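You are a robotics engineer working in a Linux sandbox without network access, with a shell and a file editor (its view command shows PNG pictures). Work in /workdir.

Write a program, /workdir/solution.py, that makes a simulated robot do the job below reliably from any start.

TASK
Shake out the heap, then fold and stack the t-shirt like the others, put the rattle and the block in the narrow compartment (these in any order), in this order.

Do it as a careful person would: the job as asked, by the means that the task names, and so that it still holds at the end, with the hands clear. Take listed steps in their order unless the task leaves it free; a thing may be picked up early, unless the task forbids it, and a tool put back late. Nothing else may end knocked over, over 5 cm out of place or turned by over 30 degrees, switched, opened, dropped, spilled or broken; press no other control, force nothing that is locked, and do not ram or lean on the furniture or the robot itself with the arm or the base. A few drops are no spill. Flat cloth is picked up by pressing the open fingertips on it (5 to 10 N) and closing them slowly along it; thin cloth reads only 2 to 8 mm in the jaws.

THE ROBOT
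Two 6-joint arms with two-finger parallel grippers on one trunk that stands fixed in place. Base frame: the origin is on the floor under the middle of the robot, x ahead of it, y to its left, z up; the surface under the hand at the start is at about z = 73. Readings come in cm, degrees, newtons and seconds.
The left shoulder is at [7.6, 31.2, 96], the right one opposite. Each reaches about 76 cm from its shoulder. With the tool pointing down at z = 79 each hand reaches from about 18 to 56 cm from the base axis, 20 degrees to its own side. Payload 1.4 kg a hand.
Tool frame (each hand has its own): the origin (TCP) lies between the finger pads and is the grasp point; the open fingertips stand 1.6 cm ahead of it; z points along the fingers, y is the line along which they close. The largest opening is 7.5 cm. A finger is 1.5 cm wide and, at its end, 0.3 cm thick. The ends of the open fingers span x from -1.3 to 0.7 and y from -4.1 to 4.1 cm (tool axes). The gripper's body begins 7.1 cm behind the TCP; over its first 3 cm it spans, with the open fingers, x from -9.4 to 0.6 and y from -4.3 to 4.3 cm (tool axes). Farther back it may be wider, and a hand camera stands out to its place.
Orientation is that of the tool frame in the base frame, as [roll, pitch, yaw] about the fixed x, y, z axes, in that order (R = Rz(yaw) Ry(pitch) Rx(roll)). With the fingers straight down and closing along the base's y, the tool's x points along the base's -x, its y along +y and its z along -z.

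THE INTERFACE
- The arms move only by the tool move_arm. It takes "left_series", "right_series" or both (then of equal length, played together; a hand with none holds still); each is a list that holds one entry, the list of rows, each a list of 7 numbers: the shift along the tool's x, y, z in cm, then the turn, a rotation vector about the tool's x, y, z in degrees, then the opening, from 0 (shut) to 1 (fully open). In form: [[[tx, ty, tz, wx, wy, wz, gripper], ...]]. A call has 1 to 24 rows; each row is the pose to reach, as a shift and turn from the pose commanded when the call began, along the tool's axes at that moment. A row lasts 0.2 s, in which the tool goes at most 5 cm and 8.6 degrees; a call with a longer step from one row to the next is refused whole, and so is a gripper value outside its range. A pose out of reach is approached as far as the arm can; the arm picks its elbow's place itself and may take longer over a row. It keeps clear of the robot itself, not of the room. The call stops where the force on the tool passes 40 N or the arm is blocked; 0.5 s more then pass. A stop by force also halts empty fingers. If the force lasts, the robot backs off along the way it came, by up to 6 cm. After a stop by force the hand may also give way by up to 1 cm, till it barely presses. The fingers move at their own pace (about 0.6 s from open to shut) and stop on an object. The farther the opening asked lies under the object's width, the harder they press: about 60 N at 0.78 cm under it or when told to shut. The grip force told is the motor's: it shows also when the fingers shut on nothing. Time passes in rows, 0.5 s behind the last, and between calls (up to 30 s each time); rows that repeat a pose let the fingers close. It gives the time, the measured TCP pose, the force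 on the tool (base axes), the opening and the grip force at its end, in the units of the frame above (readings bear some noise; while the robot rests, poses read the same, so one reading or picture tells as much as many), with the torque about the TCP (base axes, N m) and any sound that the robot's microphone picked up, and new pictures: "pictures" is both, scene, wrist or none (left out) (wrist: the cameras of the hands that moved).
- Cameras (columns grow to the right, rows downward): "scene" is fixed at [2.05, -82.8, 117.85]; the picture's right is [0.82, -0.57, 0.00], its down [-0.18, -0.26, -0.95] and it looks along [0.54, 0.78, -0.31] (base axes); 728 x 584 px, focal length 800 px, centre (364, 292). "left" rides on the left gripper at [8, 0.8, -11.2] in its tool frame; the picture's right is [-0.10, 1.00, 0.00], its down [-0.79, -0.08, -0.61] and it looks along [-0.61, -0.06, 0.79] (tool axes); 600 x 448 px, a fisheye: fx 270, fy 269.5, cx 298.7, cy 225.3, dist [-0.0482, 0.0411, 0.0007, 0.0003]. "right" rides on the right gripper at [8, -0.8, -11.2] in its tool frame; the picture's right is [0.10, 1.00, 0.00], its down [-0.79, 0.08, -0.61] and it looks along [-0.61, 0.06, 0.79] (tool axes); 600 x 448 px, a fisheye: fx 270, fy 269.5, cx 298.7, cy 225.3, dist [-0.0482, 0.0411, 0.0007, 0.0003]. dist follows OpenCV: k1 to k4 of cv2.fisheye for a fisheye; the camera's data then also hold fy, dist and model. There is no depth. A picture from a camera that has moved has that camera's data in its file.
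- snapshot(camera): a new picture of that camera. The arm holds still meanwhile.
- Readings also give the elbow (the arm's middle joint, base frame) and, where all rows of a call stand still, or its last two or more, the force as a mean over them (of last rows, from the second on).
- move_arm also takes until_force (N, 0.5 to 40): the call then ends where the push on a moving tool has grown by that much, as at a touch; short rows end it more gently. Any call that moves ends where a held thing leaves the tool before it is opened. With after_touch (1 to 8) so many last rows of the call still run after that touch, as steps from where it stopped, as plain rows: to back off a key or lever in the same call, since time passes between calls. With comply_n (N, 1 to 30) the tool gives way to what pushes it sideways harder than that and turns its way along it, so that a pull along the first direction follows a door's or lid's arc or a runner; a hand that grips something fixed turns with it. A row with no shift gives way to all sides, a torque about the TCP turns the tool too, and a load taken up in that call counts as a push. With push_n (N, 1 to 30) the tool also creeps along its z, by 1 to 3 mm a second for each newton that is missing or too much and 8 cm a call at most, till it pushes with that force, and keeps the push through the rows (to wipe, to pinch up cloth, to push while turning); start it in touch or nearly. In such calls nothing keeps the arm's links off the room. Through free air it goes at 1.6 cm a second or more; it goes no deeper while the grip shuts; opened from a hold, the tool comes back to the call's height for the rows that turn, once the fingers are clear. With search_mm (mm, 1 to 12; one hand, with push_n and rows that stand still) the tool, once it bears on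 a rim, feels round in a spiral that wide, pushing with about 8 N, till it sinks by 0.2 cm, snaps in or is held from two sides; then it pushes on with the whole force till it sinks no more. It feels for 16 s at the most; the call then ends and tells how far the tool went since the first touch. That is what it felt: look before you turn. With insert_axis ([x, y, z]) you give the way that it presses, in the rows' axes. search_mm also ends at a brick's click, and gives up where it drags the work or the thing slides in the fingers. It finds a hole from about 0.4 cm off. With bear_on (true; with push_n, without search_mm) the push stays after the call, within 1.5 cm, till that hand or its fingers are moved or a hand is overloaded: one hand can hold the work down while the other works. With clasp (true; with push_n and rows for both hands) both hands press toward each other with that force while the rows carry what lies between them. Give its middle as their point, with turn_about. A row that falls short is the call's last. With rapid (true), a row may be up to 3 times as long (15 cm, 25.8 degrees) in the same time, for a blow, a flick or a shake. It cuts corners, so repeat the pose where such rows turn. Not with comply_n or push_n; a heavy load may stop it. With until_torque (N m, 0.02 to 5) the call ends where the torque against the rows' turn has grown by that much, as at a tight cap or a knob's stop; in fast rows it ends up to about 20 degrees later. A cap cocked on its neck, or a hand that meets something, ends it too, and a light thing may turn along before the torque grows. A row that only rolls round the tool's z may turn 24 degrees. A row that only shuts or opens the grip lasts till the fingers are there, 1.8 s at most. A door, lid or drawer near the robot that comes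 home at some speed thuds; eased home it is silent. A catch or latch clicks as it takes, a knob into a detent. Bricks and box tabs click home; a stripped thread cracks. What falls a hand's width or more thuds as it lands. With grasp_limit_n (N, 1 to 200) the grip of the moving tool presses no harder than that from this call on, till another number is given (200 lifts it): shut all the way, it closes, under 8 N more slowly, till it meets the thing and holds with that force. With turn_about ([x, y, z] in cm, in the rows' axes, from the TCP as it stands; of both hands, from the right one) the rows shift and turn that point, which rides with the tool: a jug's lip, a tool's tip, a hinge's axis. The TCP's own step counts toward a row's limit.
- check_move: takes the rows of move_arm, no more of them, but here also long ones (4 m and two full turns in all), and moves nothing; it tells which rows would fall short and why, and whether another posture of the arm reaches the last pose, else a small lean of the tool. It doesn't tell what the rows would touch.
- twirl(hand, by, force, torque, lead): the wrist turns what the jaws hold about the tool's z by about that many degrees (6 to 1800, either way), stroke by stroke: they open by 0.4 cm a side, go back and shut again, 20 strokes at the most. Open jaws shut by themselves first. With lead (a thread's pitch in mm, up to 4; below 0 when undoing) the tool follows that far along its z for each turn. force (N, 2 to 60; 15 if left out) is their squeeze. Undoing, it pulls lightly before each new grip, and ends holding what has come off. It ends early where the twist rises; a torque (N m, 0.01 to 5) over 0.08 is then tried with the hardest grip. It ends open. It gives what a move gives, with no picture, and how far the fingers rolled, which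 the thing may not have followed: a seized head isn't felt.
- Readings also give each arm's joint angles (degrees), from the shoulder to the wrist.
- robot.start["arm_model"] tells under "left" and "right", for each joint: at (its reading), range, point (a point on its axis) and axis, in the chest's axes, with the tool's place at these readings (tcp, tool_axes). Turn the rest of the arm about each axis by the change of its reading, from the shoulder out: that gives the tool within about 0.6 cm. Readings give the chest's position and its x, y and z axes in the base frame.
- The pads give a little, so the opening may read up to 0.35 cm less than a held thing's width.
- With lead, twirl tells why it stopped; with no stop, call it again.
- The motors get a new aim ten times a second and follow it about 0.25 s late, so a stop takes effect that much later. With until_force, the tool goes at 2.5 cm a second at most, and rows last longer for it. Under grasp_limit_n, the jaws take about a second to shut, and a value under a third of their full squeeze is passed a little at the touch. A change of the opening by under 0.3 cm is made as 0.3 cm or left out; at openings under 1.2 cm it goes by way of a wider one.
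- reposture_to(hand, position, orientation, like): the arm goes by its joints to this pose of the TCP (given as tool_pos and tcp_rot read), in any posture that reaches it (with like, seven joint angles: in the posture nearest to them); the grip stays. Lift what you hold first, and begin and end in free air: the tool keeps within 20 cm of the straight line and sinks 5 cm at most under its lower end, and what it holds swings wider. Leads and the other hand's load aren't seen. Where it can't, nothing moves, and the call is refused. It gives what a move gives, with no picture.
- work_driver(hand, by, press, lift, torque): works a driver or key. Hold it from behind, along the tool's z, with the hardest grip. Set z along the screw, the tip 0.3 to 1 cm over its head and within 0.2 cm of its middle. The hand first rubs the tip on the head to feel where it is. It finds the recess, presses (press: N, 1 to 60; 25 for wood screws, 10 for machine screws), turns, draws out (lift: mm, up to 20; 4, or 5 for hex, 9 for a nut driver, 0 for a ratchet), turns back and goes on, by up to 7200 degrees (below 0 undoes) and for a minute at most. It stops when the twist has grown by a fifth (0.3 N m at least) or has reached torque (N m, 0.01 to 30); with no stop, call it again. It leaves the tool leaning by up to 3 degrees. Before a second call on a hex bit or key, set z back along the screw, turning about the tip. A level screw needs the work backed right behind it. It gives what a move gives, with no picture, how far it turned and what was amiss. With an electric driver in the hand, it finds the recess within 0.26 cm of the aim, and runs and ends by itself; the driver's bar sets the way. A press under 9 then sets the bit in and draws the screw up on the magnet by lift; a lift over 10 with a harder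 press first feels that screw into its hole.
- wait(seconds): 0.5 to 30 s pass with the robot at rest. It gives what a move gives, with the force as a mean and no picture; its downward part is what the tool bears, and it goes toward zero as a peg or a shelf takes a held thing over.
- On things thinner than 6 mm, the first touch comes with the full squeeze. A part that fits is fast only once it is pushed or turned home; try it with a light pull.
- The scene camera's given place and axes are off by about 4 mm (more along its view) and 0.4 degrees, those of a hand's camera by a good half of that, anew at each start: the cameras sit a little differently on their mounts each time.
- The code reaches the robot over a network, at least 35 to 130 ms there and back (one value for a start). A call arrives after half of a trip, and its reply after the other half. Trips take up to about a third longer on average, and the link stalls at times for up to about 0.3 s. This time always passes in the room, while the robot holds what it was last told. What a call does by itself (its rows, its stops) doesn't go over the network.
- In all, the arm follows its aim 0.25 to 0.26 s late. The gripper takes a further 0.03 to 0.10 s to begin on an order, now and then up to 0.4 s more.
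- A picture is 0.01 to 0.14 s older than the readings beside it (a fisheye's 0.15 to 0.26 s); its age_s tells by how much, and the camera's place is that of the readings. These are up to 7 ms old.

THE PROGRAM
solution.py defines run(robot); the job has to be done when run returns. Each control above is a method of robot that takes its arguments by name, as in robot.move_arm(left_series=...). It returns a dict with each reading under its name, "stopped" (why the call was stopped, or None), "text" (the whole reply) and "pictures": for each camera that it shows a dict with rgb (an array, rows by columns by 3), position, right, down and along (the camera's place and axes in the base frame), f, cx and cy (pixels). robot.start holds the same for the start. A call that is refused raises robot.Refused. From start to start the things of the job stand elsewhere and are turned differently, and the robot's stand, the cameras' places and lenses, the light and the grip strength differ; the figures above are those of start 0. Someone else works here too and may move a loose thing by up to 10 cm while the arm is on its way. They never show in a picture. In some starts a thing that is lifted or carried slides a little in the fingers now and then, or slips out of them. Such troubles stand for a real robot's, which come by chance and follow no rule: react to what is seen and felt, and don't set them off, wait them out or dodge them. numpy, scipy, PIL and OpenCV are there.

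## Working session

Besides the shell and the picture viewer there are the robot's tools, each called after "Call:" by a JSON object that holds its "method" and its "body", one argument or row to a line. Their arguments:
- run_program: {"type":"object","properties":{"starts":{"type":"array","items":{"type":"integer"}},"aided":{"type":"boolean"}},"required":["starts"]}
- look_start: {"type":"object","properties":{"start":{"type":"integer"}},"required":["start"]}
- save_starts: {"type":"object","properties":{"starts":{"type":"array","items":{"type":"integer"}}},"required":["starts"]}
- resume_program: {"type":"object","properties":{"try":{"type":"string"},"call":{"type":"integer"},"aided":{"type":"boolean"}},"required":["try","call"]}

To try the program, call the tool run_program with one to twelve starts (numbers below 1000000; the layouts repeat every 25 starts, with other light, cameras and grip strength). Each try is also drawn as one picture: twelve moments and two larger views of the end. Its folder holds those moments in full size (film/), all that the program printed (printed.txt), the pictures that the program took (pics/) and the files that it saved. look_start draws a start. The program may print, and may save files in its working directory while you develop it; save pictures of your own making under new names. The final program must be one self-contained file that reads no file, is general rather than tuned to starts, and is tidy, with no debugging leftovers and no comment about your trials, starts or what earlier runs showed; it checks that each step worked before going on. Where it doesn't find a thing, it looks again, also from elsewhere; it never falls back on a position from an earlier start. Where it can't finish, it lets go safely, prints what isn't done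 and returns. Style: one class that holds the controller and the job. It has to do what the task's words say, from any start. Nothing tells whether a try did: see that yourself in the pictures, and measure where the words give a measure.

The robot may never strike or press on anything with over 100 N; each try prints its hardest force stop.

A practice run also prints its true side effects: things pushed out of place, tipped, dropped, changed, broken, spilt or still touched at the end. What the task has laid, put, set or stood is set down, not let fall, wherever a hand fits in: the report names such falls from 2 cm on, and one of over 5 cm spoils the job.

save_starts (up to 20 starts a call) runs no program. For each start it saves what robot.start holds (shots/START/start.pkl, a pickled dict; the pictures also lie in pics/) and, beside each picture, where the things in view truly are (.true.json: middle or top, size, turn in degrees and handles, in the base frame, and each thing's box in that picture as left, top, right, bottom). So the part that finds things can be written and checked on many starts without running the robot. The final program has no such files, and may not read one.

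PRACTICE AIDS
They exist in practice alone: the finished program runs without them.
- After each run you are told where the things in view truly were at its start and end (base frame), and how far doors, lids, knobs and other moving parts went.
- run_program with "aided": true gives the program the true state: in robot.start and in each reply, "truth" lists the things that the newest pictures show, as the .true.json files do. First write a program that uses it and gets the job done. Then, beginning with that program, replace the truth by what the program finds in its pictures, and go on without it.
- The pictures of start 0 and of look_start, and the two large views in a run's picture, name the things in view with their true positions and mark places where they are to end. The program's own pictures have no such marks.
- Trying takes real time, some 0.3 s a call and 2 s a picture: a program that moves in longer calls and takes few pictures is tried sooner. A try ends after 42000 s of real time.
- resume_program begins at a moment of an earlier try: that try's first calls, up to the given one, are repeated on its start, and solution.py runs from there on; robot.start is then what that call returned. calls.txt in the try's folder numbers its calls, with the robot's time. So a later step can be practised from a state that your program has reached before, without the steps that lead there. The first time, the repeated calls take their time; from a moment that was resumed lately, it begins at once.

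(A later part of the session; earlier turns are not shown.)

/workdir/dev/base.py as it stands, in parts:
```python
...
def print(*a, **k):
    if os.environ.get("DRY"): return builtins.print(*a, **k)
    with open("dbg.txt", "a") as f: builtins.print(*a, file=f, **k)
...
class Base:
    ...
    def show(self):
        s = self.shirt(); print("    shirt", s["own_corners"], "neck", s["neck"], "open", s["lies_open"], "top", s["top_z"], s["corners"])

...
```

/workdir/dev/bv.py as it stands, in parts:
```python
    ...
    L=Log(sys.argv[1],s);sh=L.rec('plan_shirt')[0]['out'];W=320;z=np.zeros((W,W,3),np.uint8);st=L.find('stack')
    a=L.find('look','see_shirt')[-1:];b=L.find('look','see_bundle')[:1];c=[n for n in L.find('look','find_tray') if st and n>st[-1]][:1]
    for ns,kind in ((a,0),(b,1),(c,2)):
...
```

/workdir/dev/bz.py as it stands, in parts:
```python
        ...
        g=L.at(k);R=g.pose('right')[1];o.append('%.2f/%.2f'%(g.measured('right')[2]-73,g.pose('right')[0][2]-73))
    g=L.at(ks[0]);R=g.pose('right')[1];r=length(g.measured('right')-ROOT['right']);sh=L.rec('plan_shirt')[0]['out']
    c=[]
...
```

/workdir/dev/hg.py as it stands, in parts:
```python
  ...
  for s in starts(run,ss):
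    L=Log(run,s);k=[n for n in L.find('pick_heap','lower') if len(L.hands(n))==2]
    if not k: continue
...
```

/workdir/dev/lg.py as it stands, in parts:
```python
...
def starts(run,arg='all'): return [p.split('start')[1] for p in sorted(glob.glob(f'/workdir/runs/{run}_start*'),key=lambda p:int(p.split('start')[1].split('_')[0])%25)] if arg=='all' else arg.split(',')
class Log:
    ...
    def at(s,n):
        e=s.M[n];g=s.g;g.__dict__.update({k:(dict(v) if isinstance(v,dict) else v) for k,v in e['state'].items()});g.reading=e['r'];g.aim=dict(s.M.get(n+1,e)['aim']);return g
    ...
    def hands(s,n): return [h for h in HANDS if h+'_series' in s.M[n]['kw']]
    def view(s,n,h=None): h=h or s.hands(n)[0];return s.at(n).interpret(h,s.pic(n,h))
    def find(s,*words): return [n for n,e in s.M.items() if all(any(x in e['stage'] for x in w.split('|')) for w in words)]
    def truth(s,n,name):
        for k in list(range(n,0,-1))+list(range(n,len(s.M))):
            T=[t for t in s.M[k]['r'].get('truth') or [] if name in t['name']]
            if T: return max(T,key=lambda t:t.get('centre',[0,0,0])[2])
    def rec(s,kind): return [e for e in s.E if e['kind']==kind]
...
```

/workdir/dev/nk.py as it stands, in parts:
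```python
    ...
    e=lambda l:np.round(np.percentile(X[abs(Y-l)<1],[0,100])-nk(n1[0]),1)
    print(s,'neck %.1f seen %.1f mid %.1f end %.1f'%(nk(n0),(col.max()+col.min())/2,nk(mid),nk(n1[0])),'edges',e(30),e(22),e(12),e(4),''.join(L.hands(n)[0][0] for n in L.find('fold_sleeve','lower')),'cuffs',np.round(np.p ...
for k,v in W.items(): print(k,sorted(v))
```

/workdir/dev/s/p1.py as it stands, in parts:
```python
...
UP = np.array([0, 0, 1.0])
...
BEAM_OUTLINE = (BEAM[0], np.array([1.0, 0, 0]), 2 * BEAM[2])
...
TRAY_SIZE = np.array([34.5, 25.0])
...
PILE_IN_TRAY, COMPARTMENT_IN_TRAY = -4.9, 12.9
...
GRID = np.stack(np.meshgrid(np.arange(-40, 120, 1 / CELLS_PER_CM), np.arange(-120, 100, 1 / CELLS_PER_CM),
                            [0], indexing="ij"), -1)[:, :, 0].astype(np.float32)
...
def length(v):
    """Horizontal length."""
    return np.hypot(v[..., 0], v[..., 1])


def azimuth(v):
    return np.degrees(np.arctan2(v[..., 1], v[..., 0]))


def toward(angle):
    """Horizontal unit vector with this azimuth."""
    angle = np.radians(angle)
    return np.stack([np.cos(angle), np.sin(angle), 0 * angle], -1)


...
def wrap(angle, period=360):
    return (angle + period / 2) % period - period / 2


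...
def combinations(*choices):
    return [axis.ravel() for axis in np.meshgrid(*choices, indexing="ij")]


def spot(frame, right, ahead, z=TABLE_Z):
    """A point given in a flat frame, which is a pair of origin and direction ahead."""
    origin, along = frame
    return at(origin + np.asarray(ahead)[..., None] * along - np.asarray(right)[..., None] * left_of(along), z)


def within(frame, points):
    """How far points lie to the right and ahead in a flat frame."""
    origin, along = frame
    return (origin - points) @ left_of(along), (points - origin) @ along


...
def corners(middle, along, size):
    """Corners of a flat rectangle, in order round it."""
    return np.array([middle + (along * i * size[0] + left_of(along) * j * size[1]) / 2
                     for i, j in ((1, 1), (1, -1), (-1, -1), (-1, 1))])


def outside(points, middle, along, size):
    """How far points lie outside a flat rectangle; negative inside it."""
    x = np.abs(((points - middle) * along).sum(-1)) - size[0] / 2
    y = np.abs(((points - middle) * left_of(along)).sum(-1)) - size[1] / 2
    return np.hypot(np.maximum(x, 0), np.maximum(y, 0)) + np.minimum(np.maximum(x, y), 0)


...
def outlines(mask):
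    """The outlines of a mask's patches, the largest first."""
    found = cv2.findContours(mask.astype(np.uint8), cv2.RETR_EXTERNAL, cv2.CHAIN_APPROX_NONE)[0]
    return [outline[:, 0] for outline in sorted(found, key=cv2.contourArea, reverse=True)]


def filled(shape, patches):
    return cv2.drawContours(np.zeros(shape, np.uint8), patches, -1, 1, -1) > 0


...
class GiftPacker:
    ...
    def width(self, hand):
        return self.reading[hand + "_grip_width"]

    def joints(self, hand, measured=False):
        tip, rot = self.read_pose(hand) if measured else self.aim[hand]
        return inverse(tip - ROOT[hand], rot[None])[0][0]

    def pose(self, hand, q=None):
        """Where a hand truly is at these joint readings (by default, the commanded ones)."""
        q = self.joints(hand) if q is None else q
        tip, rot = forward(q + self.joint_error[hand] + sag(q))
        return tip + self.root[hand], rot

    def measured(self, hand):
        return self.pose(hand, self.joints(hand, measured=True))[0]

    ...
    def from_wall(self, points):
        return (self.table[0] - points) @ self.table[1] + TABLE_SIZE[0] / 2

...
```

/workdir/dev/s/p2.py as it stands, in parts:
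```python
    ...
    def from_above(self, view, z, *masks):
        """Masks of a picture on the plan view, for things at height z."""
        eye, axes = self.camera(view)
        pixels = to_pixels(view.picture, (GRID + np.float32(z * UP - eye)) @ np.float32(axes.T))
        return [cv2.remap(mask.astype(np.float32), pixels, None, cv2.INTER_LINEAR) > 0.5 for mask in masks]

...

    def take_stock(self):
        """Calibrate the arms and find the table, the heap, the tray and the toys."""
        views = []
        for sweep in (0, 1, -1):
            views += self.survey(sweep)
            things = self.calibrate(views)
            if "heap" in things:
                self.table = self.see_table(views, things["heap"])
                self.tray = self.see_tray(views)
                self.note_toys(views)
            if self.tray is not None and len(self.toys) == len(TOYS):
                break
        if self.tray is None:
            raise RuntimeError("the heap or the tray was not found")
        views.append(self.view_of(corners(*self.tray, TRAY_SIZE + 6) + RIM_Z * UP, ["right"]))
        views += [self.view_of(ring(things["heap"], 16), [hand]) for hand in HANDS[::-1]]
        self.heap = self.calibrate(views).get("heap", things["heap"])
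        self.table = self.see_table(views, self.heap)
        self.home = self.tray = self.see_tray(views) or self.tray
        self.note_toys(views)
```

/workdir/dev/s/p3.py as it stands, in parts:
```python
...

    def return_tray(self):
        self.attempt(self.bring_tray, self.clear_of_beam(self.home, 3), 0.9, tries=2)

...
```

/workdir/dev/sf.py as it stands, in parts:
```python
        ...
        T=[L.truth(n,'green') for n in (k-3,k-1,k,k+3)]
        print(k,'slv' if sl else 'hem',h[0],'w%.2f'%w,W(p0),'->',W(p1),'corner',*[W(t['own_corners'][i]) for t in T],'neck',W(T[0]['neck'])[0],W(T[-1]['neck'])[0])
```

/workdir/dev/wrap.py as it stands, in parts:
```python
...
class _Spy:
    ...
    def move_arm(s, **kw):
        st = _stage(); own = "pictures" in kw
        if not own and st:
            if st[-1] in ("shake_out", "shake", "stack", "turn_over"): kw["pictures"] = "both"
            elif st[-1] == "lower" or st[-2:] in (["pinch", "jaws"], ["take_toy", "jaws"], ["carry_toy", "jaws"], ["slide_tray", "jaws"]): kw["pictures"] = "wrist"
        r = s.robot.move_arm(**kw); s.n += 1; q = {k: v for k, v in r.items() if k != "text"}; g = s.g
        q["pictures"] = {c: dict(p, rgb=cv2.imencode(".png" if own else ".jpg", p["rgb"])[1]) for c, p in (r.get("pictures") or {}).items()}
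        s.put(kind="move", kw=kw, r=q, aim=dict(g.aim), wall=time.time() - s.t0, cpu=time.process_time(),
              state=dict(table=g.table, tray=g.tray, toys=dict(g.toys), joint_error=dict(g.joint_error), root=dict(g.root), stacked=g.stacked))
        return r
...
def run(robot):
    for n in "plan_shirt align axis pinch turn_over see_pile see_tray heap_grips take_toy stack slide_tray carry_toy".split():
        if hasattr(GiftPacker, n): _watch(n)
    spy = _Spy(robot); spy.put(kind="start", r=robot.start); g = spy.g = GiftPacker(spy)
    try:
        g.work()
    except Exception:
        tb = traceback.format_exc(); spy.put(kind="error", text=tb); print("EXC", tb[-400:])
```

View /tmp/v1.png

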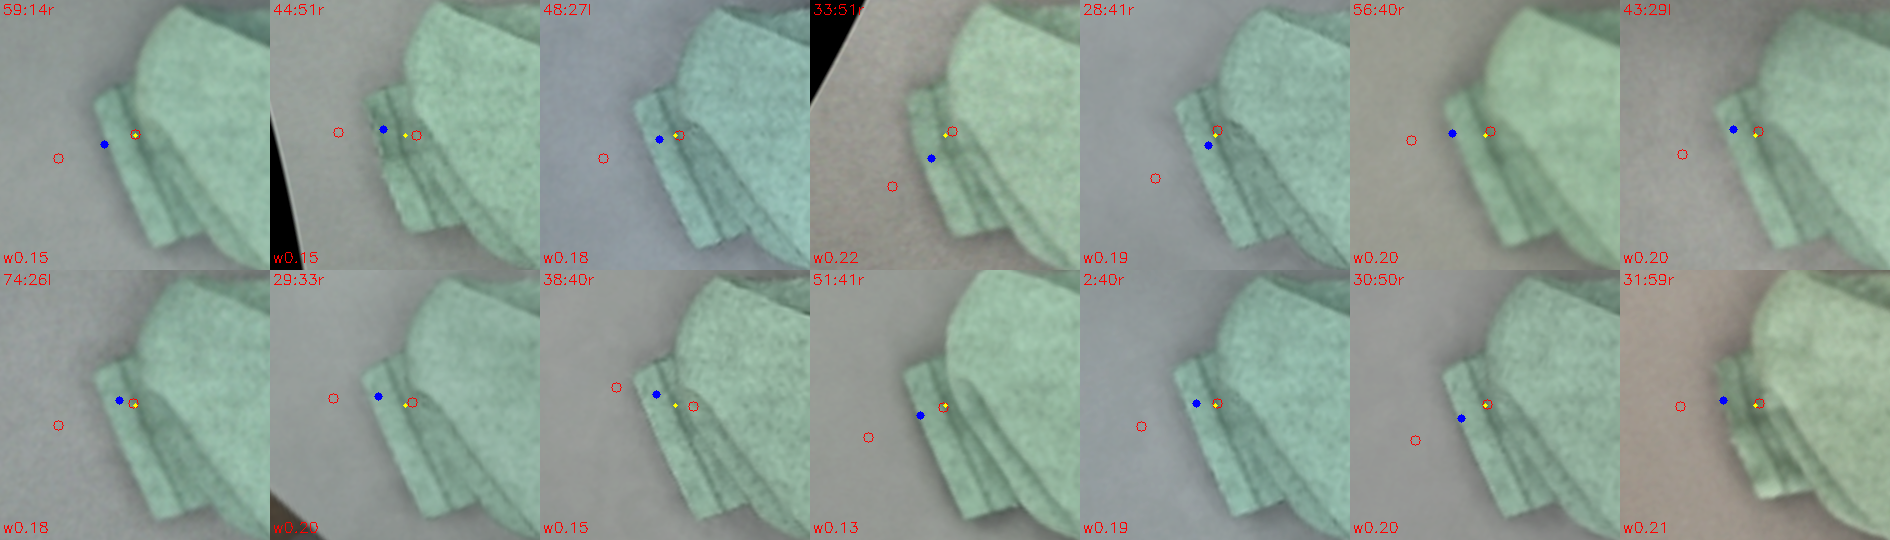

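View /tmp/v.png

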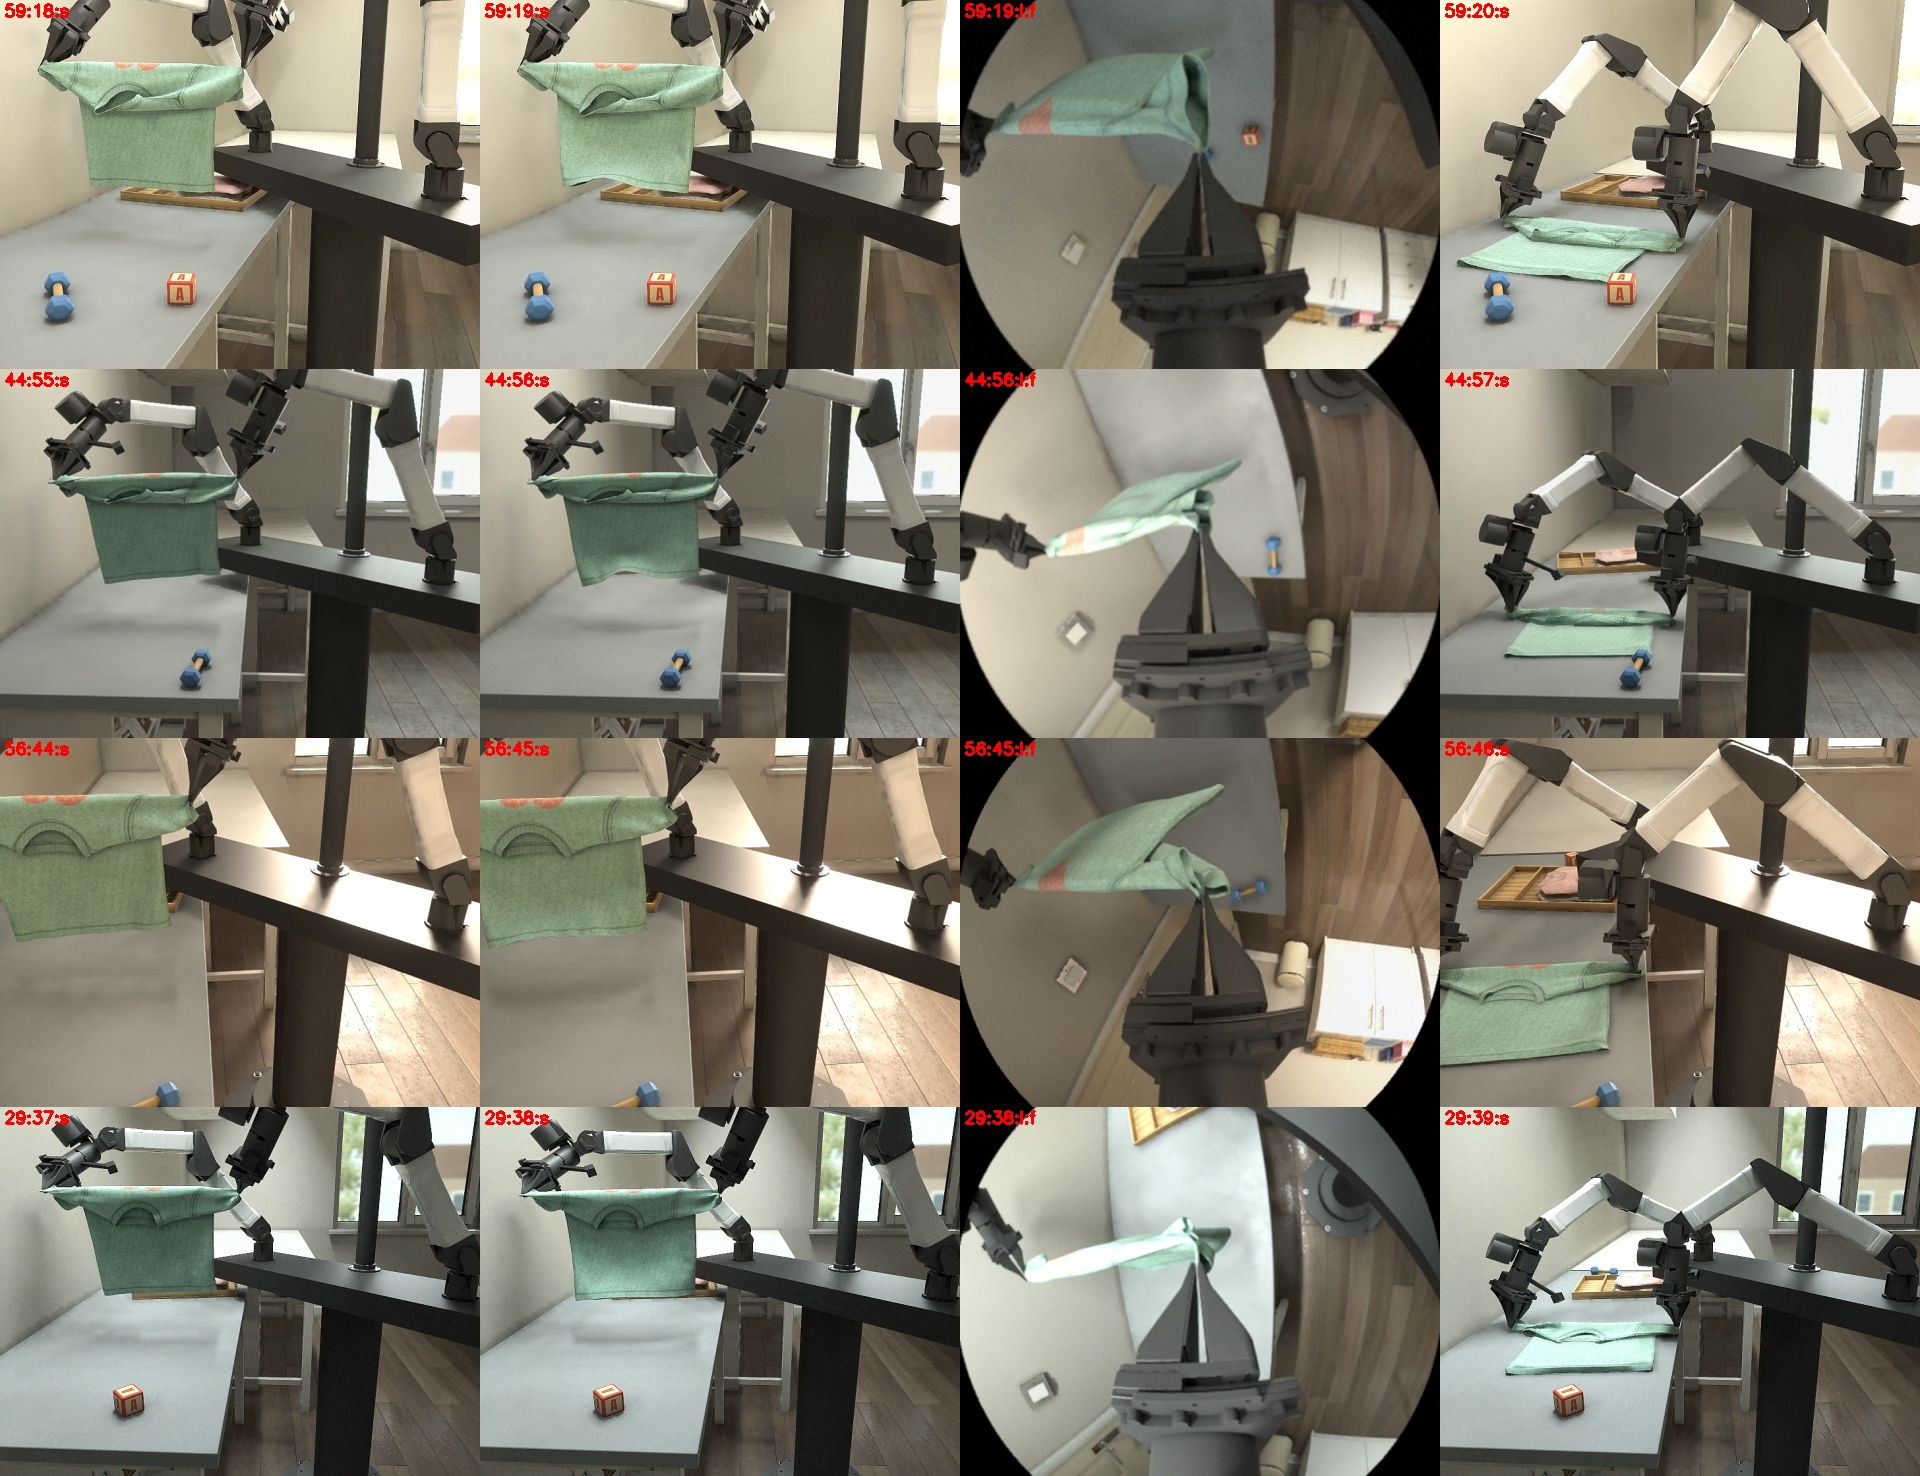

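```bash
cd /workdir/dev; cat > hc.py <<'E'
from lg import *
for a in sys.argv[1:]:
  run,ss=a.split(':')
  for s in starts(run,ss):
    L=Log(run,s);ks=L.find('shake_out')
    if len(ks)<2: continue
    sh=L.rec('plan_shirt')[0]['out'];k=ks[1];g=L.at(k);t=L.truth(k,'green');o=[]
    def rel(p,h): d=np.array(p)-g.measured(h);return np.round([*within((0*UP,sh[1]),d),d[2]],1)
    R=g.pose('left',g.joints('left',True))[1];ax=lambda v:np.round([*within((0*UP,sh[1]),v),v[2]],1)
    print(run,s,'wl %.2f'%g.width('left'),'L',rel(t['own_corners'][3],'left'),'R',rel(t['own_corners'][2],'right'),'neck',rel(t['neck'],'left'),'span %.1f'%length(g.measured('left')-g.measured('right')),'y',ax(R[:,1]),'z',ax(R[:,2]))
E
python hc.py 022:all 021:all 2>&1 | cut -c1-200
```

```text
022 51 wl 0.22 L [ 0.  -1.7 -0. ] R [ 0.3 -0.  -1.5] neck [-23.9  -2.3  -6.4] span 43.7 y [ 1.   0.1 -0. ] z [ 0.1 -0.6 -0.8]
022 28 wl 0.18 L [ 1.2 -0.9 -0.7] R [0.5 0.3 0.9] neck [-22.4  -2.3  -8. ] span 45.0 y [-0.5 -0.8  0.1] z [ 0.4 -0.3 -0.9]
022 29 wl 0.18 L [ 0.5  0.3 -2.1] R [-0.5 -0.3 -0.1] neck [-23.2   1.1  -7.9] span 44.6 y [ 0.9 -0.  -0.4] z [-0.4  0.4 -0.8]
022 56 wl 0.20 L [ 0.9  0.4 -3. ] R [-0.3  0.3 -0. ] neck [-22.1   1.   -8.5] span 44.2 y [ 0.9 -0.1 -0.4] z [-0.4 -0.2 -0.9]
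022 33 wl 0.20 L [ 0.4 -1.  -1.9] R [-0.4  1.   0.6] neck [-24.3  -2.2  -6. ] span 41.8 y [-0.8 -0.4  0.4] z [-0.5  0.1 -0.9]
022 59 wl 0.14 L [-0.2  1.2 -4.6] R [ 0.8 -0.3  0.4] neck [-23.6  -2.2  -8.6] span 44.8 y [ 0.9  0.  -0.4] z [-0.4 -0.2 -0.9]
022 38 wl 0.15 L [ 0.6  0.9 -2.7] R [-0.4  0.4  0.3] neck [-23.4   0.3  -8. ] span 44.1 y [ 0.8 -0.4 -0.4] z [-0.4  0.1 -0.9]
022 43 wl 0.20 L [ 0.5 -0.4 -2.3] R [0.8 0.5 1.2] neck [-22.6  -0.2  -9.5] span 45.1 y [ 1.   0.  -0.1] z [-0.  -0.5 -0.9]
022 44 wl 0.15 L [-1.1  0.1 -2.9] R [-1.1  0.6 -0.1] neck [-24.8  -2.3  -5.2] span 41.8 y [ 0.9 -0.2 -0.5] z [-0.4  0.1 -0.9]
022 48 wl 0.17 L [ 0.6 -0.4 -2.6] R [ 0.2  0.1 -0.2] neck [-22.7  -0.6  -9.6] span 44.6 y [1.  0.1 0.1] z [ 0.1 -0.6 -0.8]
022 74 wl 0.18 L [ 0.3 -0.5 -2.3] R [ 0.8  0.1 -0.1] neck [-22.7   1.1  -9.7] span 45.3 y [ 1.   0.1 -0. ] z [ 0.  -0.4 -0.9]
021 26 wl 0.15 L [-1.1 -1.2 -2.8] R [ 0.2  0.2 -0.1] neck [-23.9  -5.9  -7. ] span 44.0 y [1.  0.1 0.1] z [ 0.1 -0.6 -0.8]
021 2 wl 0.19 L [ 0.3 -0.3 -2.9] R [-0.4  0.7 -0.7] neck [-23.2   0.4  -9.2] span 44.7 y [ 1.   0.1 -0.1] z [-0.  -0.4 -0.9]
021 30 wl 0.18 L [ 0.9 -0.9 -0.7] R [-0.2  0.6 -0.3] neck [-22.6  -1.7  -7.9] span 44.6 y [-0.7 -0.7  0.2] z [ 0.3 -0.5 -0.8]
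021 31 wl 0.21 L [ 0.8  0.5 -2.5] R [-0.8  1.3 -0.9] neck [-22.3   0.9  -7.8] span 42.6 y [ 0.9 -0.2 -0.4] z [-0.4 -0.2 -0.9]
021 34 wl 0.19 L [ 0.4 -0.2 -3.3] R [ 0.8  0.2 -0.2] neck [-22.5   0.6 -10.6] span 45.0 y [ 1.   0.  -0.1] z [-0.  -0.6 -0.8]
021 13 wl 0.08 L [-1.6  3.  -1.6] R [0.2 0.4 0.3] neck [-23.4  -3.1  -8.6] span 43.6 y [ 0.9 -0.3 -0.4] z [-0.4  0.2 -0.9]
021 39 wl 0.19 L [-0.9 -0.1  0.8] R [ 0.5 -0.  -0.5] neck [-22.4  -1.   -8.8] span 44.7 y [-0.7  0.7  0.1] z [-0.6 -0.5 -0.6]
021 40 wl 0.23 L [ 1.1 -0.9 -0.9] R [-0.1  0.5 -0.2] neck [-22.9  -2.7  -6. ] span 44.6 y [-0.7 -0.7 -0.1] z [-0.3  0.5 -0.8]
021 45 wl 0.19 L [-0.  -0.1 -2.3] R [-0.3  0.8 -0. ] neck [-24.6  -1.5  -5.5] span 41.3 y [ 0.9 -0.2 -0.4] z [-0.5 -0.2 -0.9]
021 21 wl 0.16 L [-0.  -1.  -2.2] R [-0.7  0.9 -0.9] neck [-23.9  -0.3  -7.2] span 43.9 y [ 1.   0.1 -0. ] z [-0.  -0.4 -0.9]
021 23 wl 0.20 L [ 0.6 -0.8 -2.7] R [ 0.2  0.3 -1. ] neck [-23.   -1.   -9.1] span 44.7 y [ 1. -0. -0.] z [-0.  -0.7 -0.7]
021 49 wl 0.20 L [ 0.5 -0.5 -2.2] R [-0.2  0.7 -0.4] neck [-22.7  -0.7  -9.7] span 44.5 y [1.  0.1 0. ] z [ 0.1 -0.4 -0.9]
```

```bash
cd /workdir/dev; cat > bd.py <<'E'
from lg import *
for a in sys.argv[1:]:
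  run,ss=a.split(':')
  for s in starts(run,ss):
    L=Log(run,s);ks=[k for k in L.find('brush') if L.hands(k)==['right']][:4]
    if len(ks)<3: continue
    sh=L.rec('align')[0]['out'];W=lambda p:'(%.0f,%.0f)'%within(sh,np.array(p));k=[n for n in L.find('pick_heap','pinch','jaws') if len(L.hands(n))==2][0]
    T=[L.truth(n,'green') for n in (ks[0],ks[1],ks[-1])]
    print(s,'wr %.2f'%L.at(k).width('right'),'neck',*[W(t['neck']) for t in T],'Lcuff',*[W(t['own_corners'][3]) for t in T],'Rcuff',*[W(t['own_corners'][2]) for t in T],'open',*[t['lies_open'] for t in T],'top',*[t['top_z'] for t in T[1:]])
E
python bd.py 022:all 021:all 2>&1 | cut -c1-200
```

```text
51 wr 0.45 neck (-1,13) (-1,31) (16,33) Lcuff (22,20) (14,13) (14,12) Rcuff (-20,20) (-18,33) (-1,32) open 0.66 0.75 0.65 top 75.5 76.0
28 wr 0.39 neck (-1,15) (-3,33) (-0,36) Lcuff (21,22) (14,16) (22,27) Rcuff (-23,24) (-22,28) (-22,28) open 0.7 0.84 0.96 top 75.6 74.8
29 wr 0.38 neck (-3,16) (-4,35) (3,37) Lcuff (20,20) (11,16) (24,25) Rcuff (-23,25) (-22,30) (-19,29) open 0.67 0.8 0.9 top 75.2 75.1
56 wr 0.39 neck (-3,15) (-3,35) (3,37) Lcuff (20,20) (12,17) (24,28) Rcuff (-24,26) (-23,31) (-20,32) open 0.67 0.82 0.96 top 75.8 74.5
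33 wr 0.43 neck (-3,18) (-5,32) (5,37) Lcuff (19,21) (15,19) (26,24) Rcuff (-20,26) (-21,30) (-17,31) open 0.65 0.78 0.9 top 75.6 75.6
59 wr 0.20 neck (-4,15) (-3,36) (3,37) Lcuff (20,18) (10,17) (24,26) Rcuff (-22,26) (-22,30) (-18,32) open 0.69 0.8 0.91 top 75.9 75.2
38 wr 0.40 neck (-3,15) (-4,36) (4,37) Lcuff (19,21) (11,18) (23,26) Rcuff (-23,21) (-22,28) (-17,27) open 0.67 0.8 0.87 top 75.7 75.8
43 wr 0.33 neck (-2,14) (-4,34) (2,36) Lcuff (20,22) (14,17) (23,26) Rcuff (-23,23) (-22,27) (-20,27) open 0.68 0.83 0.93 top 75.7 75.7
44 wr 0.63 neck (-5,16) (-3,35) (5,37) Lcuff (18,19) (12,18) (15,23) Rcuff (-21,24) (-22,30) (-17,33) open 0.67 0.79 0.86 top 76.4 76.1
48 wr 0.22 neck (-2,14) (-4,34) (1,37) Lcuff (21,20) (12,16) (23,28) Rcuff (-24,23) (-23,29) (-22,30) open 0.7 0.84 0.97 top 75.1 74.7
74 wr 0.25 neck (-2,14) (-3,32) (1,36) Lcuff (20,21) (14,17) (22,27) Rcuff (-23,24) (-22,29) (-21,30) open 0.68 0.81 0.95 top 77.1 74.8
26 wr 0.25 neck (-4,16) (-0,34) (0,34) Lcuff (19,19) (15,17) (20,22) Rcuff (-23,23) (-21,30) (-21,30) open 0.7 0.82 0.89 top 76.0 75.8
2 wr 0.34 neck (-1,14) (-2,33) (1,36) Lcuff (21,20) (14,16) (23,28) Rcuff (-22,24) (-21,30) (-21,30) open 0.68 0.82 0.96 top 75.9 75.2
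30 wr 0.33 neck (-1,15) (-2,34) (2,35) Lcuff (21,20) (15,17) (24,25) Rcuff (-22,23) (-21,28) (-20,29) open 0.69 0.84 0.95 top 75.4 74.9
31 wr 0.33 neck (-3,14) (-3,35) (7,37) Lcuff (20,19) (12,16) (17,26) Rcuff (-22,26) (-22,30) (-16,34) open 0.66 0.82 0.91 top 75.9 75.8
34 wr 0.30 neck (-1,12) (-3,32) (2,36) Lcuff (22,19) (13,15) (24,27) Rcuff (-22,23) (-19,30) (-19,30) open 0.7 0.81 0.96 top 75.8 75.0
13 wr 0.43 neck (1,1) (1,1) (1,1) Lcuff (21,12) (21,12) (21,12) Rcuff (-20,6) (-20,7) (-20,7) open 0.34 0.36 0.36 top 78.0 78.0
39 wr 0.23 neck (-1,15) (-3,34) (2,37) Lcuff (20,23) (16,19) (24,27) Rcuff (-23,21) (-21,31) (-20,30) open 0.68 0.82 0.94 top 75.7 75.7
40 wr 0.35 neck (-2,17) (-2,35) (3,37) Lcuff (20,24) (18,23) (24,26) Rcuff (-24,23) (-22,30) (-19,29) open 0.68 0.82 0.89 top 75.7 75.7
45 wr 0.42 neck (-5,17) (-5,33) (4,37) Lcuff (18,19) (13,17) (24,27) Rcuff (-21,20) (-23,29) (-19,32) open 0.65 0.81 0.96 top 75.5 74.9
21 wr 0.50 neck (-2,16) (-2,34) (1,36) Lcuff (20,23) (15,19) (23,27) Rcuff (-22,22) (-21,30) (-21,30) open 0.68 0.83 0.95 top 75.9 75.1
49 wr 0.35 neck (-1,13) (-5,33) (0,37) Lcuff (21,21) (13,17) (22,29) Rcuff (-23,22) (-22,29) (-22,29) open 0.67 0.81 0.94 top 75.6 75.9
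```

```bash
cd /workdir/dev; cat > bc.py <<'E'
from lg import *
for s in ('56','59','29','33','38','44'):
    L=Log('022',s);n=L.find('take_stock')[-1];g=L.at(n+1);home=g.tray;last=max(L.M);end=L.at(last).tray
    pile=lambda t:spot(t,0,PILE_IN_TRAY)
    r,a,d=combinations(np.linspace(0,6,25),range(0,360,5),range(-26,27,2))
    mv=home[0]+r[:,None]*toward(a),toward(azimuth(home[1])+d)
    st=spot(mv,*np.array(combinations((-9.3,-4,0,4,9.3),(-14.5,-10,-5,0,5)))[...,None]);c=outside(st,*BEAM_OUTLINE).min(0)
    wall=g.from_wall(corners(*mv,TRAY_SIZE)).min(0);ok=(np.maximum(r,length(pile(mv)-pile(home)))<4.3)&(wall>0.3)
    print(s,'home',home[0],'%.0f'%azimuth(home[1]),'clear %.1f wall %.1f'%(c[d==0][0],wall[d==0][0]),'end',end[0],'%.0f'%azimuth(end[1]),[(k,round(c[ok&(d==k)].max(),1)) for k in (-24,-16,-8,0,8,16,24)],L.truth(last,'green')['top_z'])
E
python bc.py; cat ../runs/022_start59/printed.txt | tail -5; ls ../runs/022_start59 | head -20
```

```text
56 home [ 16.5 -51.2   0. ] -54 clear -4.9 wall 10.7 end [ 18.8 -53.9   0. ] -54 [(-24, -1.9), (-16, -2.1), (-8, -1.5), (0, -1.7), (8, -2.1), (16, -2.3), (24, -3.3)] 81.5
59 home [ 21.6 -38.    0. ] -49 clear -10.8 wall 8.0 end [ 25.3 -38.4   0. ] -49 [(-24, -5.0), (-16, -5.8), (-8, -6.3), (0, -6.6), (8, -5.4), (16, -4.7), (24, -5.0)] 81.0
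29 home [ 17.8 -56.    0. ] -37 clear -4.1 wall 11.8 end [ 18.6 -58.7   0. ] -37 [(-24, 1.6), (-16, 1.9), (-8, 1.2), (0, 0.1), (8, 0.6), (16, 1.2), (24, 2.2)] 81.0
33 home [ 15.5 -60.5   0. ] -54 clear -0.7 wall 4.8 end [ 15.4 -62.4   0. ] -54 [(-24, 5.6), (-16, 4.7), (-8, 3.8), (0, 3.5), (8, 3.3), (16, 3.5), (24, 3.9)] 81.0
38 home [ 25.7 -51.    0. ] -41 clear -1.3 wall 4.8 end [ 29.3 -51.5   0. ] -41 [(-24, 0.3), (-16, 1.5), (-8, 2.3), (0, 2.4), (8, 1.7), (16, 1.0), (24, 0.8)] 81.2
44 home [  9.9 -68.5   0. ] -30 clear 9.2 wall 3.2 end [ 10.6 -68.3   0. ] -30 [(-24, 11.6), (-16, 11.9), (-8, 12.5), (0, 13.4), (8, 13.8), (16, 14.6), (24, 15.9)] 81.2
calls.txt
film
film.png
log2.pkl
pics
printed.txt
solution.py
```

```bash
cd /workdir/dev; cat ../runs/022_start70/printed.txt | head -8 | cut -c1-200; python tl.py 022 70 20 42 | cut -c1-210; cat tl.py
```

```text
make_room: a move was stopped: stopped in row 1 (right hand): the force on the tool passed its limit at 40 N (the readings are from after the stop); the commanded pose is now the measured one
make_room: the block was not found
make_room: the block was not found
make_room: the block was not found
Not done: folding and stacking the shirt neatly (the block was not found).
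pack_toys: the block was not found
pack_toys: the block was not found
pack_toys: the block was not found
70:20 45 make_room.carry_toy.travel |r [13.4 -65.2 83. ] d[0.3 0.2 -0.4] F[0 2 0] w3.7 q[-73 15 120 23 -19 -46]
70:21 46 make_room.carry_toy.travel |r [-4.2 -57.2 82.3] d[0.2 0.2 -0.1] F[0 -1 -1] w3.7 q[-102 5 135 22 -23 -56]
70:22 47 make_room.carry_toy |r [-4.2 -57.3 78. ] d[0.2 0. 0.3] F[0 0 1] w3.7 q[-102 13 139 10 -23 -56]
70:23 48 make_room.carry_toy.settle |r [-4.4 -57.3 77.5] d[0.2 0. 0.2] F[0 0 0] w3.7 q[-102 13 139 9 -23 -55]
70:24 49 make_room.carry_toy.shift |r [-4.5 -57.6 75.1] d[0.1 -0.2 1.5] F[3 2 21] w3.7 q[-102 19 140 2 -23 -55]
70:25 50 make_room.carry_toy.jaws |r [-4.5 -57.6 74.5] d[0. 0. 0.] F[1 0 0] w5.32 q[-102 20 141 0 -24 -55] !stopped:stopped in row 1 (right hand): the force on the tool passed its limit at 40 N (the readings ar
70:26 51 let_go.shift |l [26. 39.4 102.9] d[0. 0. -0.1] F[0 0 0] w0.0 q[25 -19 106 72 -1 -1]
70:27 52 let_go.shift |r [-4.5 -57.3 81.9] d[0. 0.3 -0.1] F[0 0 0] w5.32 q[-102 5 136 19 -24 -55]
70:28 53 let_go.shift |l [25.8 39.6 109.8] d[-0.1 0.3 -0.2] F[0 0 0] w0.0 q[26 -19 91 81 -1 -2] |r [-4.4 -57.5 88.8] d[0.1 0.1 -0.2] F[0 0 -1] w5.32 q[-102 -2 126 37 -24 -55]
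70:29 59 make_room.reach.travel |l [26. 39.4 103.7] d[0. 0.1 -0.1] F[0 0 0] w0.0 q[25 -19 105 73 -1 -1] |r [57.5 -8.3 90.4] d[-0.1 0.1 0.2] F[4 2 1] w7.5 q[23 48 51 50 -3 -10]
70:30 61 make_room.reach.travel |l [25.9 39.4 102.9] d[-0. 0.1 -0.1] F[0 0 -1] w0.0 q[25 -19 107 72 -1 -1] |r [51.8 6.8 82.8] d[0.1 0. -0.1] F[3 2 0] w7.5 q[38 57 52 39 -1 -4]
70:31 62 make_room.carry_toy.look |r [51.7 6.8 82.7] d[-0. 0. -0.2] F[0 0 0] w7.5 q[38 57 52 39 0 -4]
70:32 65 make_room.reach.travel |r [56.6 1.2 106.2] d[0.3 -0.1 -0.6] F[2 1 1] w0.0 q[ 24 40 42 59 11 -107]
70:33 66 make_room.view_of.look |r [56.6 1.2 106.2] d[0.2 -0. -0.6] F[1 0 0] w0.0 q[ 24 40 42 59 11 -107]
70:34 70 make_room.survey.travel |l [28.6 34.2 107.9] d[-0.1 0.2 -0.1] F[0 0 0] w0.0 q[11 -13 91 82 -1 -1] |r [25.2 -16.8 107.7] d[0.3 0. -0.3] F[0 0 1] w0.0 q[33 -19 96 77 1 -1]
70:35 71 make_room.survey.look |l [28.6 34.2 107.9] d[-0.1 0.2 -0.1] F[0 0 0] w0.0 q[11 -13 91 82 -1 -1] |r [25.2 -16.8 107.7] d[0.3 0. -0.3] F[0 0 0] w0.0 q[33 -19 96 77 1 -1]
70:36 73 make_room.survey.travel |l [28.4 24.2 108.2] d[0.1 0.2 0.2] F[0 0 0] w0.0 q[-12 -22 99 74 -2 -2] |r [28.9 -31.9 107.7] d[0. 0.1 -0.3] F[-1 1 -2] w0.0 q[-5 -19 96 77 0 -1]
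70:37 74 make_room.survey.look |l [28.4 24.3 108.2] d[0.1 0.2 0.2] F[0 0 0] w0.0 q[-12 -22 99 74 -2 -2] |r [28.9 -31.9 107.7] d[0. 0.1 -0.3] F[0 0 0] w0.0 q[-5 -19 96 77 0 -1]
70:38 76 make_room.survey.travel |l [23.6 15.3 107.8] d[0. 0.1 -0.2] F[0 0 -1] w0.0 q[-38 -19 96 77 -1 -2] |r [24.8 -43.3 107.7] d[0. -0.1 -0.3] F[0 0 0] w0.0 q[-36 -13 90 83 0 0]
70:39 76 make_room.survey.look |l [23.6 15.3 107.7] d[0. 0.1 -0.3] F[0 0 0] w0.0 q[-38 -18 96 78 -1 -2] |r [24.8 -43.3 107.7] d[-0. -0.1 -0.3] F[0 0 0] w0.0 q[-36 -13 90 83 1 0]
70:40 80 make_room.survey.travel |l [29.2 29.2 104. ] d[0.2 -0. 0. ] F[0 0 -1] w0.0 q[ 3 -16 103 74 -2 18] |r [27.3 -21. 103.7] d[0.1 0. -0.3] F[0 0 1] w0.0 q[26 -23 108 69 0 19]
70:41 80 make_room.survey.look |l [29.2 29.2 104. ] d[0.2 0. 0. ] F[0 0 0] w0.0 q[ 3 -17 103 74 -2 18] |r [27.3 -21. 103.7] d[0.1 0. -0.3] F[0 0 0] w0.0 q[26 -23 108 69 0 19]
70:42 82 make_room.survey.travel |l [26.5 19.5 104. ] d[0. -0. 0.] F[0 0 0] w0.0 q[-19 -26 111 65 -4 17] |r [27.8 -36.7 103.9] d[-0.2 0. -0.1] F[0 1 0] w0.0 q[-12 -23 108 69 -1 19]
"""tl.py RUN start first last | word"""
from lg import *
for s in starts(*sys.argv[1:3]):
  L=Log(sys.argv[1],s)
  for n in (range(int(sys.argv[3]),int(sys.argv[4])+1) if sys.argv[3].isdigit() else L.find(*sys.argv[3:])):
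    if n not in L.M: break
    e=L.M[n];g=L.at(n);r=e['r'];o=f"{s}:{n} {r['clock']:.0f} {'.'.join(e['stage'][:1]+e['stage'][1:][-2:])}"
    for h in L.hands(n): o+=f" |{h[0]} {g.measured(h)} d{g.measured(h)-g.pose(h)[0]} F{np.int32(r[h+'_force'])} w{r[h+'_grip_width']} q{np.int32(g.joints(h,True))}"
    o+=''.join(f' !{k}:{v}' for k,v in r.items() if 'out of reach' in k or 'sound' in k or k=='stopped' and v)[:230]
    print(' '.join(o.replace('[ ','[').split()))
```

View /workdir/runs/022_start70/film.png

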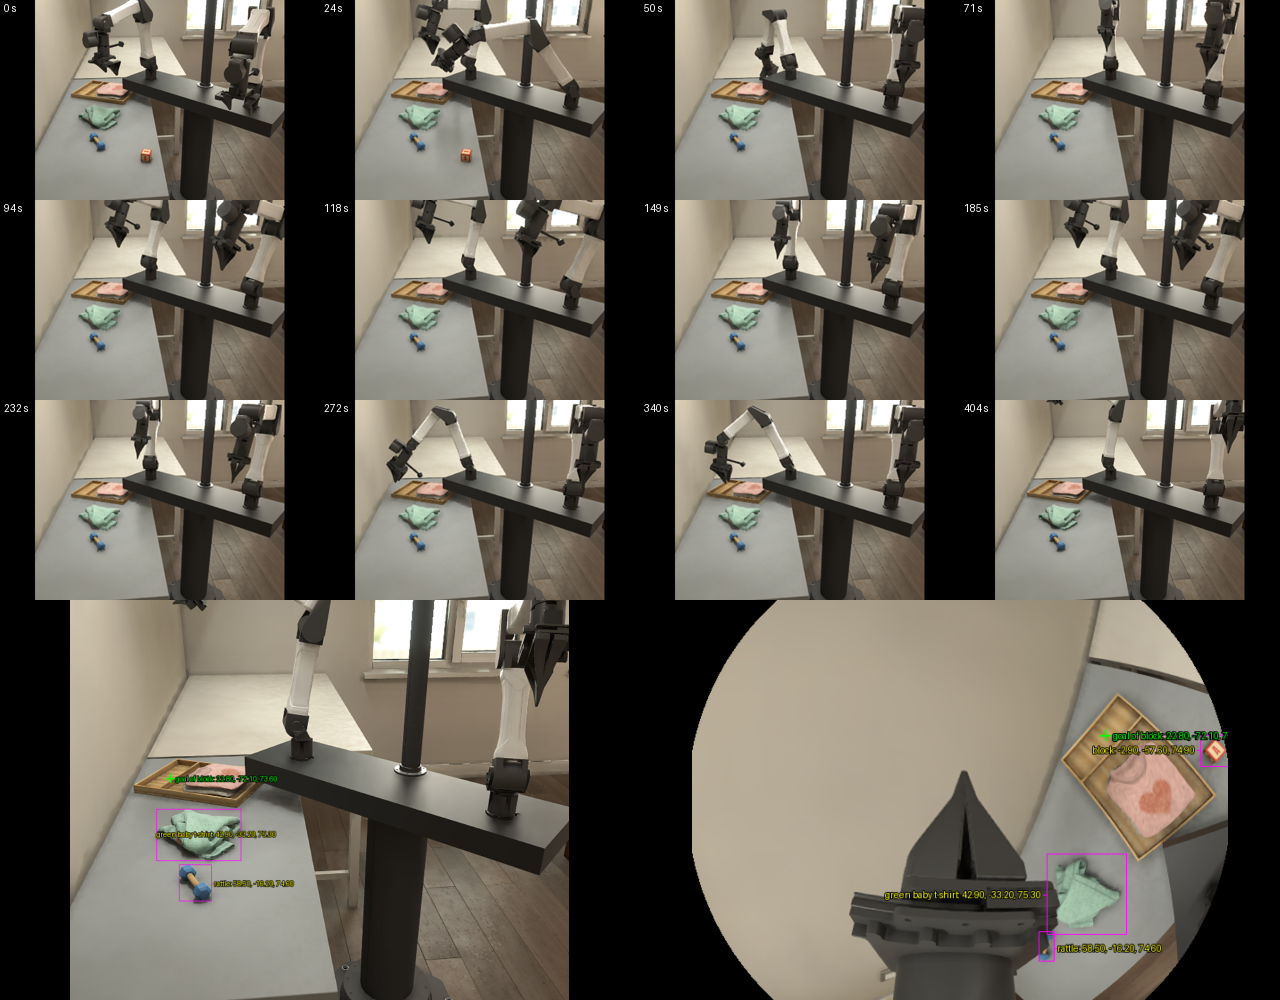

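```bash
cd /workdir/dev; cat > ts.py <<'E'
from lg import *
for s in starts(*sys.argv[1:3]):
    L=Log(sys.argv[1],s);n=L.find('take_stock')[-1];home=L.at(n+1).tray;T0=L.truth(1,'tray') or L.truth(1,'box');o=[]
    for e in L.E:
        if e['kind'] in('see_tray','slide_tray') and 'return_tray' in e['stage']:
            if e['kind']=='slide_tray': goal=e['args'][0][0];continue
            if e['out'] is None: o.append('None');continue
            T=L.truth(e['n'],T0['name']);o.append('%s%+.0f/%s'%((e['out'][0]-home[0])[:2],wrap(azimuth(e['out'][1])-azimuth(home[1]),180),(np.array(T['centre'])-T0['centre'])[:2]))
    print(s,'homeerr',(home[0]-T0['centre'])[:2],'goal',(goal-home[0])[:2],' '.join(' '.join(o[1:6]).split()))
E
python ts.py 022 70,56,59,29,33,38,44,28,43,48,74 2>&1 | cut -c1-250
```

```text
70 homeerr [-0.8  0.1] goal [ 2.1 -2.1] [ 0.4 -1.3]-1/[ 0.7 -2.1] [ 0.5 -2.2]-2/[ 0.8 -3. ] [ 0.4 -2.8]-2/[ 0.6 -3.2] [ 0.4 -2.4]-1/[ 0.7 -3.1] [ 0.3 -2.3]-1/[ 0.7 -3.1]
56 homeerr [-0.   0.1] goal [ 2.1 -2.1] [ 3.7 -4.3]+2/[ 3.5 -4.2] [ 2.4 -3.4]+2/[ 2.1 -3.2] [ 2.4 -3.3]+1/[ 2.1 -3.1]
59 homeerr [ 0.1 -0.5] goal [3. 0.] [ 4.7 -2. ]+3/[ 4.4 -2. ] [ 3.4 -1.1]+2/[ 3.3 -1.3]
29 homeerr [-0.3 -0.4] goal [ 0. -3.] [ 1.1 -2.9]+1/[ 0.9 -3.3] [ 1. -2.9]+1/[ 0.9 -3.2]
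33 homeerr [-0.3 -0.3] goal [-0.6 -2.1] [ 0.1 -2.1]+0/[-0.2 -2.3]
38 homeerr [-0.5 -0. ] goal [ 2.9 -0.8] [ 3.4 -0.9]+1/[ 3.1 -0.5]
44 homeerr [-0.3 -0.7] goal [0. 0.] [0.8 0.5]-0/[0.3 0.1]
28 homeerr [-0.9 -0.2] goal [0. 0.] [0. 1.4]-1/[-0.1 0.9] [0.1 1.4]-1/[-0.1 1. ] [-0.1 1.2]+0/[-0.2 0.8]
43 homeerr [-0.1 -0.5] goal [0. 0.] [-0.9 -1.1]+3/[-0.6 -0.8] [-0.9 -1.1]+2/[-0.5 -0.9] [-0.8 -1.2]+2/[-0.4 -1. ]
48 homeerr [-0.4 -0.2] goal [0. 0.] [-0.4 1. ]+1/[-0.5 0.9] [-0.5 1.1]+1/[-0.5 0.9]
74 homeerr [-0.3 -0.3] goal [0. 0.] [-0.1 -1.5]+1/[-0.4 -1.5] [-0.3 -0.9]+1/[-0.3 -0.9]
```

```bash
cd /workdir/dev; cp -r s s022; cat > ol.py <<'E'
from lg import *
for a in sys.argv[1:]:
  run,ss=a.split(':')
  for s in starts(run,ss):
    L=Log(run,s);b=L.find('brush')
    if not b: continue
    ns=[k for k in L.find('look','see_shirt') if k>b[0]];al=L.rec('align')
    if not ns or len(al)<2: continue
    v=L.view(ns[0]);m,=L.g.from_above(v,73.5,v.cloth);P=GRID[filled(m.shape,outlines(m)[:1])].astype(float);sh=al[1]['out'];x,y=within(sh,P)
    f=lambda sd,l,w=.6:np.max(sd*x[np.abs(y-l)<w],initial=0)
    print(s,'L',np.array([f(1,l) for l in (2,5,11,16)]+[f(1,27,2)]),'R',np.array([f(-1,l) for l in (2,5,11,16)]+[f(-1,27,2)]),'top',np.array([np.max(y[np.abs(x-c)<.5],initial=0) for c in (-19,-13,-5,5,13,19)]),'neck %.1f'%within(sh,np.array(L.truth(ns[0],'green')['neck']))[0])
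E
python ol.py 022:all 021:all 2>&1 | cut -c1-200
```

```text
51 L [ 6.2  7.7 10.7 15.5 13.9] R [ 4.   7.6 11.8 14.7  7.2] top [ 0.  21.7 38.2 38.5 34.2  0. ] neck 9.0
28 L [14.4 14.5 14.5 14.3 22.4] R [14.5 14.5 14.5 14.5 22.9] top [30.3 33.5 37.3 37.2 32.2 29.7] neck -0.6
29 L [14.5 14.2 13.8 13.6 21. ] R [14.2 14.1 13.8 13.5 22.5] top [28.2 32.5 36.3 36.5 33.1 30. ] neck -1.8
56 L [14.5 14.3 14.1 14.1 21.5] R [14.1 14.2 14.1 14.  22.5] top [29.9 33.5 37.7 37.9 34.6 31.9] neck -0.5
33 L [13.5 14.3 14.  14.  22.3] R [14.2 14.1 14.  13.9 21.9] top [29.7 33.2 36.7 37.5 34.2 30.3] neck -0.8
59 L [15.  14.2 14.2 14.3 22.5] R [14.1 14.3 14.3 14.1 22.2] top [30.7 33.4 37.4 34.8 32.6 29.5] neck 0.9
38 L [13.7 13.5 13.9 13.7 18.9] R [ 8.7 15.  13.7 12.7 19.7] top [26.8 32.5 36.8 37.4 34.5 29.5] neck -1.7
43 L [13.2 14.4 14.4 14.2 22. ] R [14.3  2.6  0.   0.  23.2] top [28.9 33.  37.  36.7 33.5 30.4] neck -1.2
44 L [14.3 13.8 13.6 13.6 16.5] R [13.8 13.8 13.7 13.5 21. ] top [31.2 33.8 37.1 34.6 32.7  0. ] neck 1.2
48 L [14.4 14.4 14.7 14.3 22.9] R [14.6 14.6 14.5 14.4 23.1] top [31.1 34.  38.2 37.3 33.1 31.3] neck 0.0
74 L [14.9 14.6 14.6 14.4 22.1] R [14.6 14.6 14.4 14.4 23.4] top [31.  34.  38.  37.2 33.2 30.7] neck -0.4
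26 L [13.8 14.1 14.4 14.2 19.1] R [14.  14.2 14.2 14.2 23. ] top [31.8 34.4 38.3 33.7 29.4 25.7] neck -0.8
2 L [14.5 14.2 14.6 14.5 22.5] R [14.5 14.6 14.4 14.5 24. ] top [31.7 34.8 38.2 36.7 33.1 31.2] neck -0.8
30 L [14.  14.2 14.2 14.1 22.2] R [14.2 14.2 14.1 14.  23. ] top [29.7 32.8 37.  36.2 32.7 29.8] neck -0.6
31 L [14.6 14.2 13.9 13.8 17.2] R [14.4 14.2 13.8 13.6 21.6] top [31.6 34.6 38.2 38.4 35.3  0. ] neck 1.0
34 L [14.2 14.4 14.4 14.1 21.7] R [14.3 14.4 14.3 14.2 23. ] top [30.7 34.1 37.6 36.8 32.2 29.9] neck -0.9
39 L [14.1 14.5 14.5 14.3 23.1] R [14.5 14.6 14.3 14.1 22.8] top [31.4 34.6 38.4 37.6 33.7 30.8] neck 0.1
40 L [13.2 13.9 13.7 13.7 21.9] R [13.5 13.9 13.9 13.8 22. ] top [28.6 32.4 36.1 36.1 33.3 30.1] neck -1.0
45 L [14.5 14.4 14.2 14.  21.1] R [14.2 14.2 14.1 13.8 22.3] top [30.7 34.  37.6 38.3 34.9 31.8] neck -0.5
21 L [14.7 14.6 14.5 14.4 22.5] R [14.7 14.7 14.6 14.5 23.4] top [31.1 34.6 38.2 36.9 33.7 31.4] neck -0.7
49 L [13.7 14.5 14.4 14.3 22.5] R [14.6 14.6 14.5 14.3 23.5] top [31.  34.3 38.3 37.  32.9 30.9] neck -0.8
```

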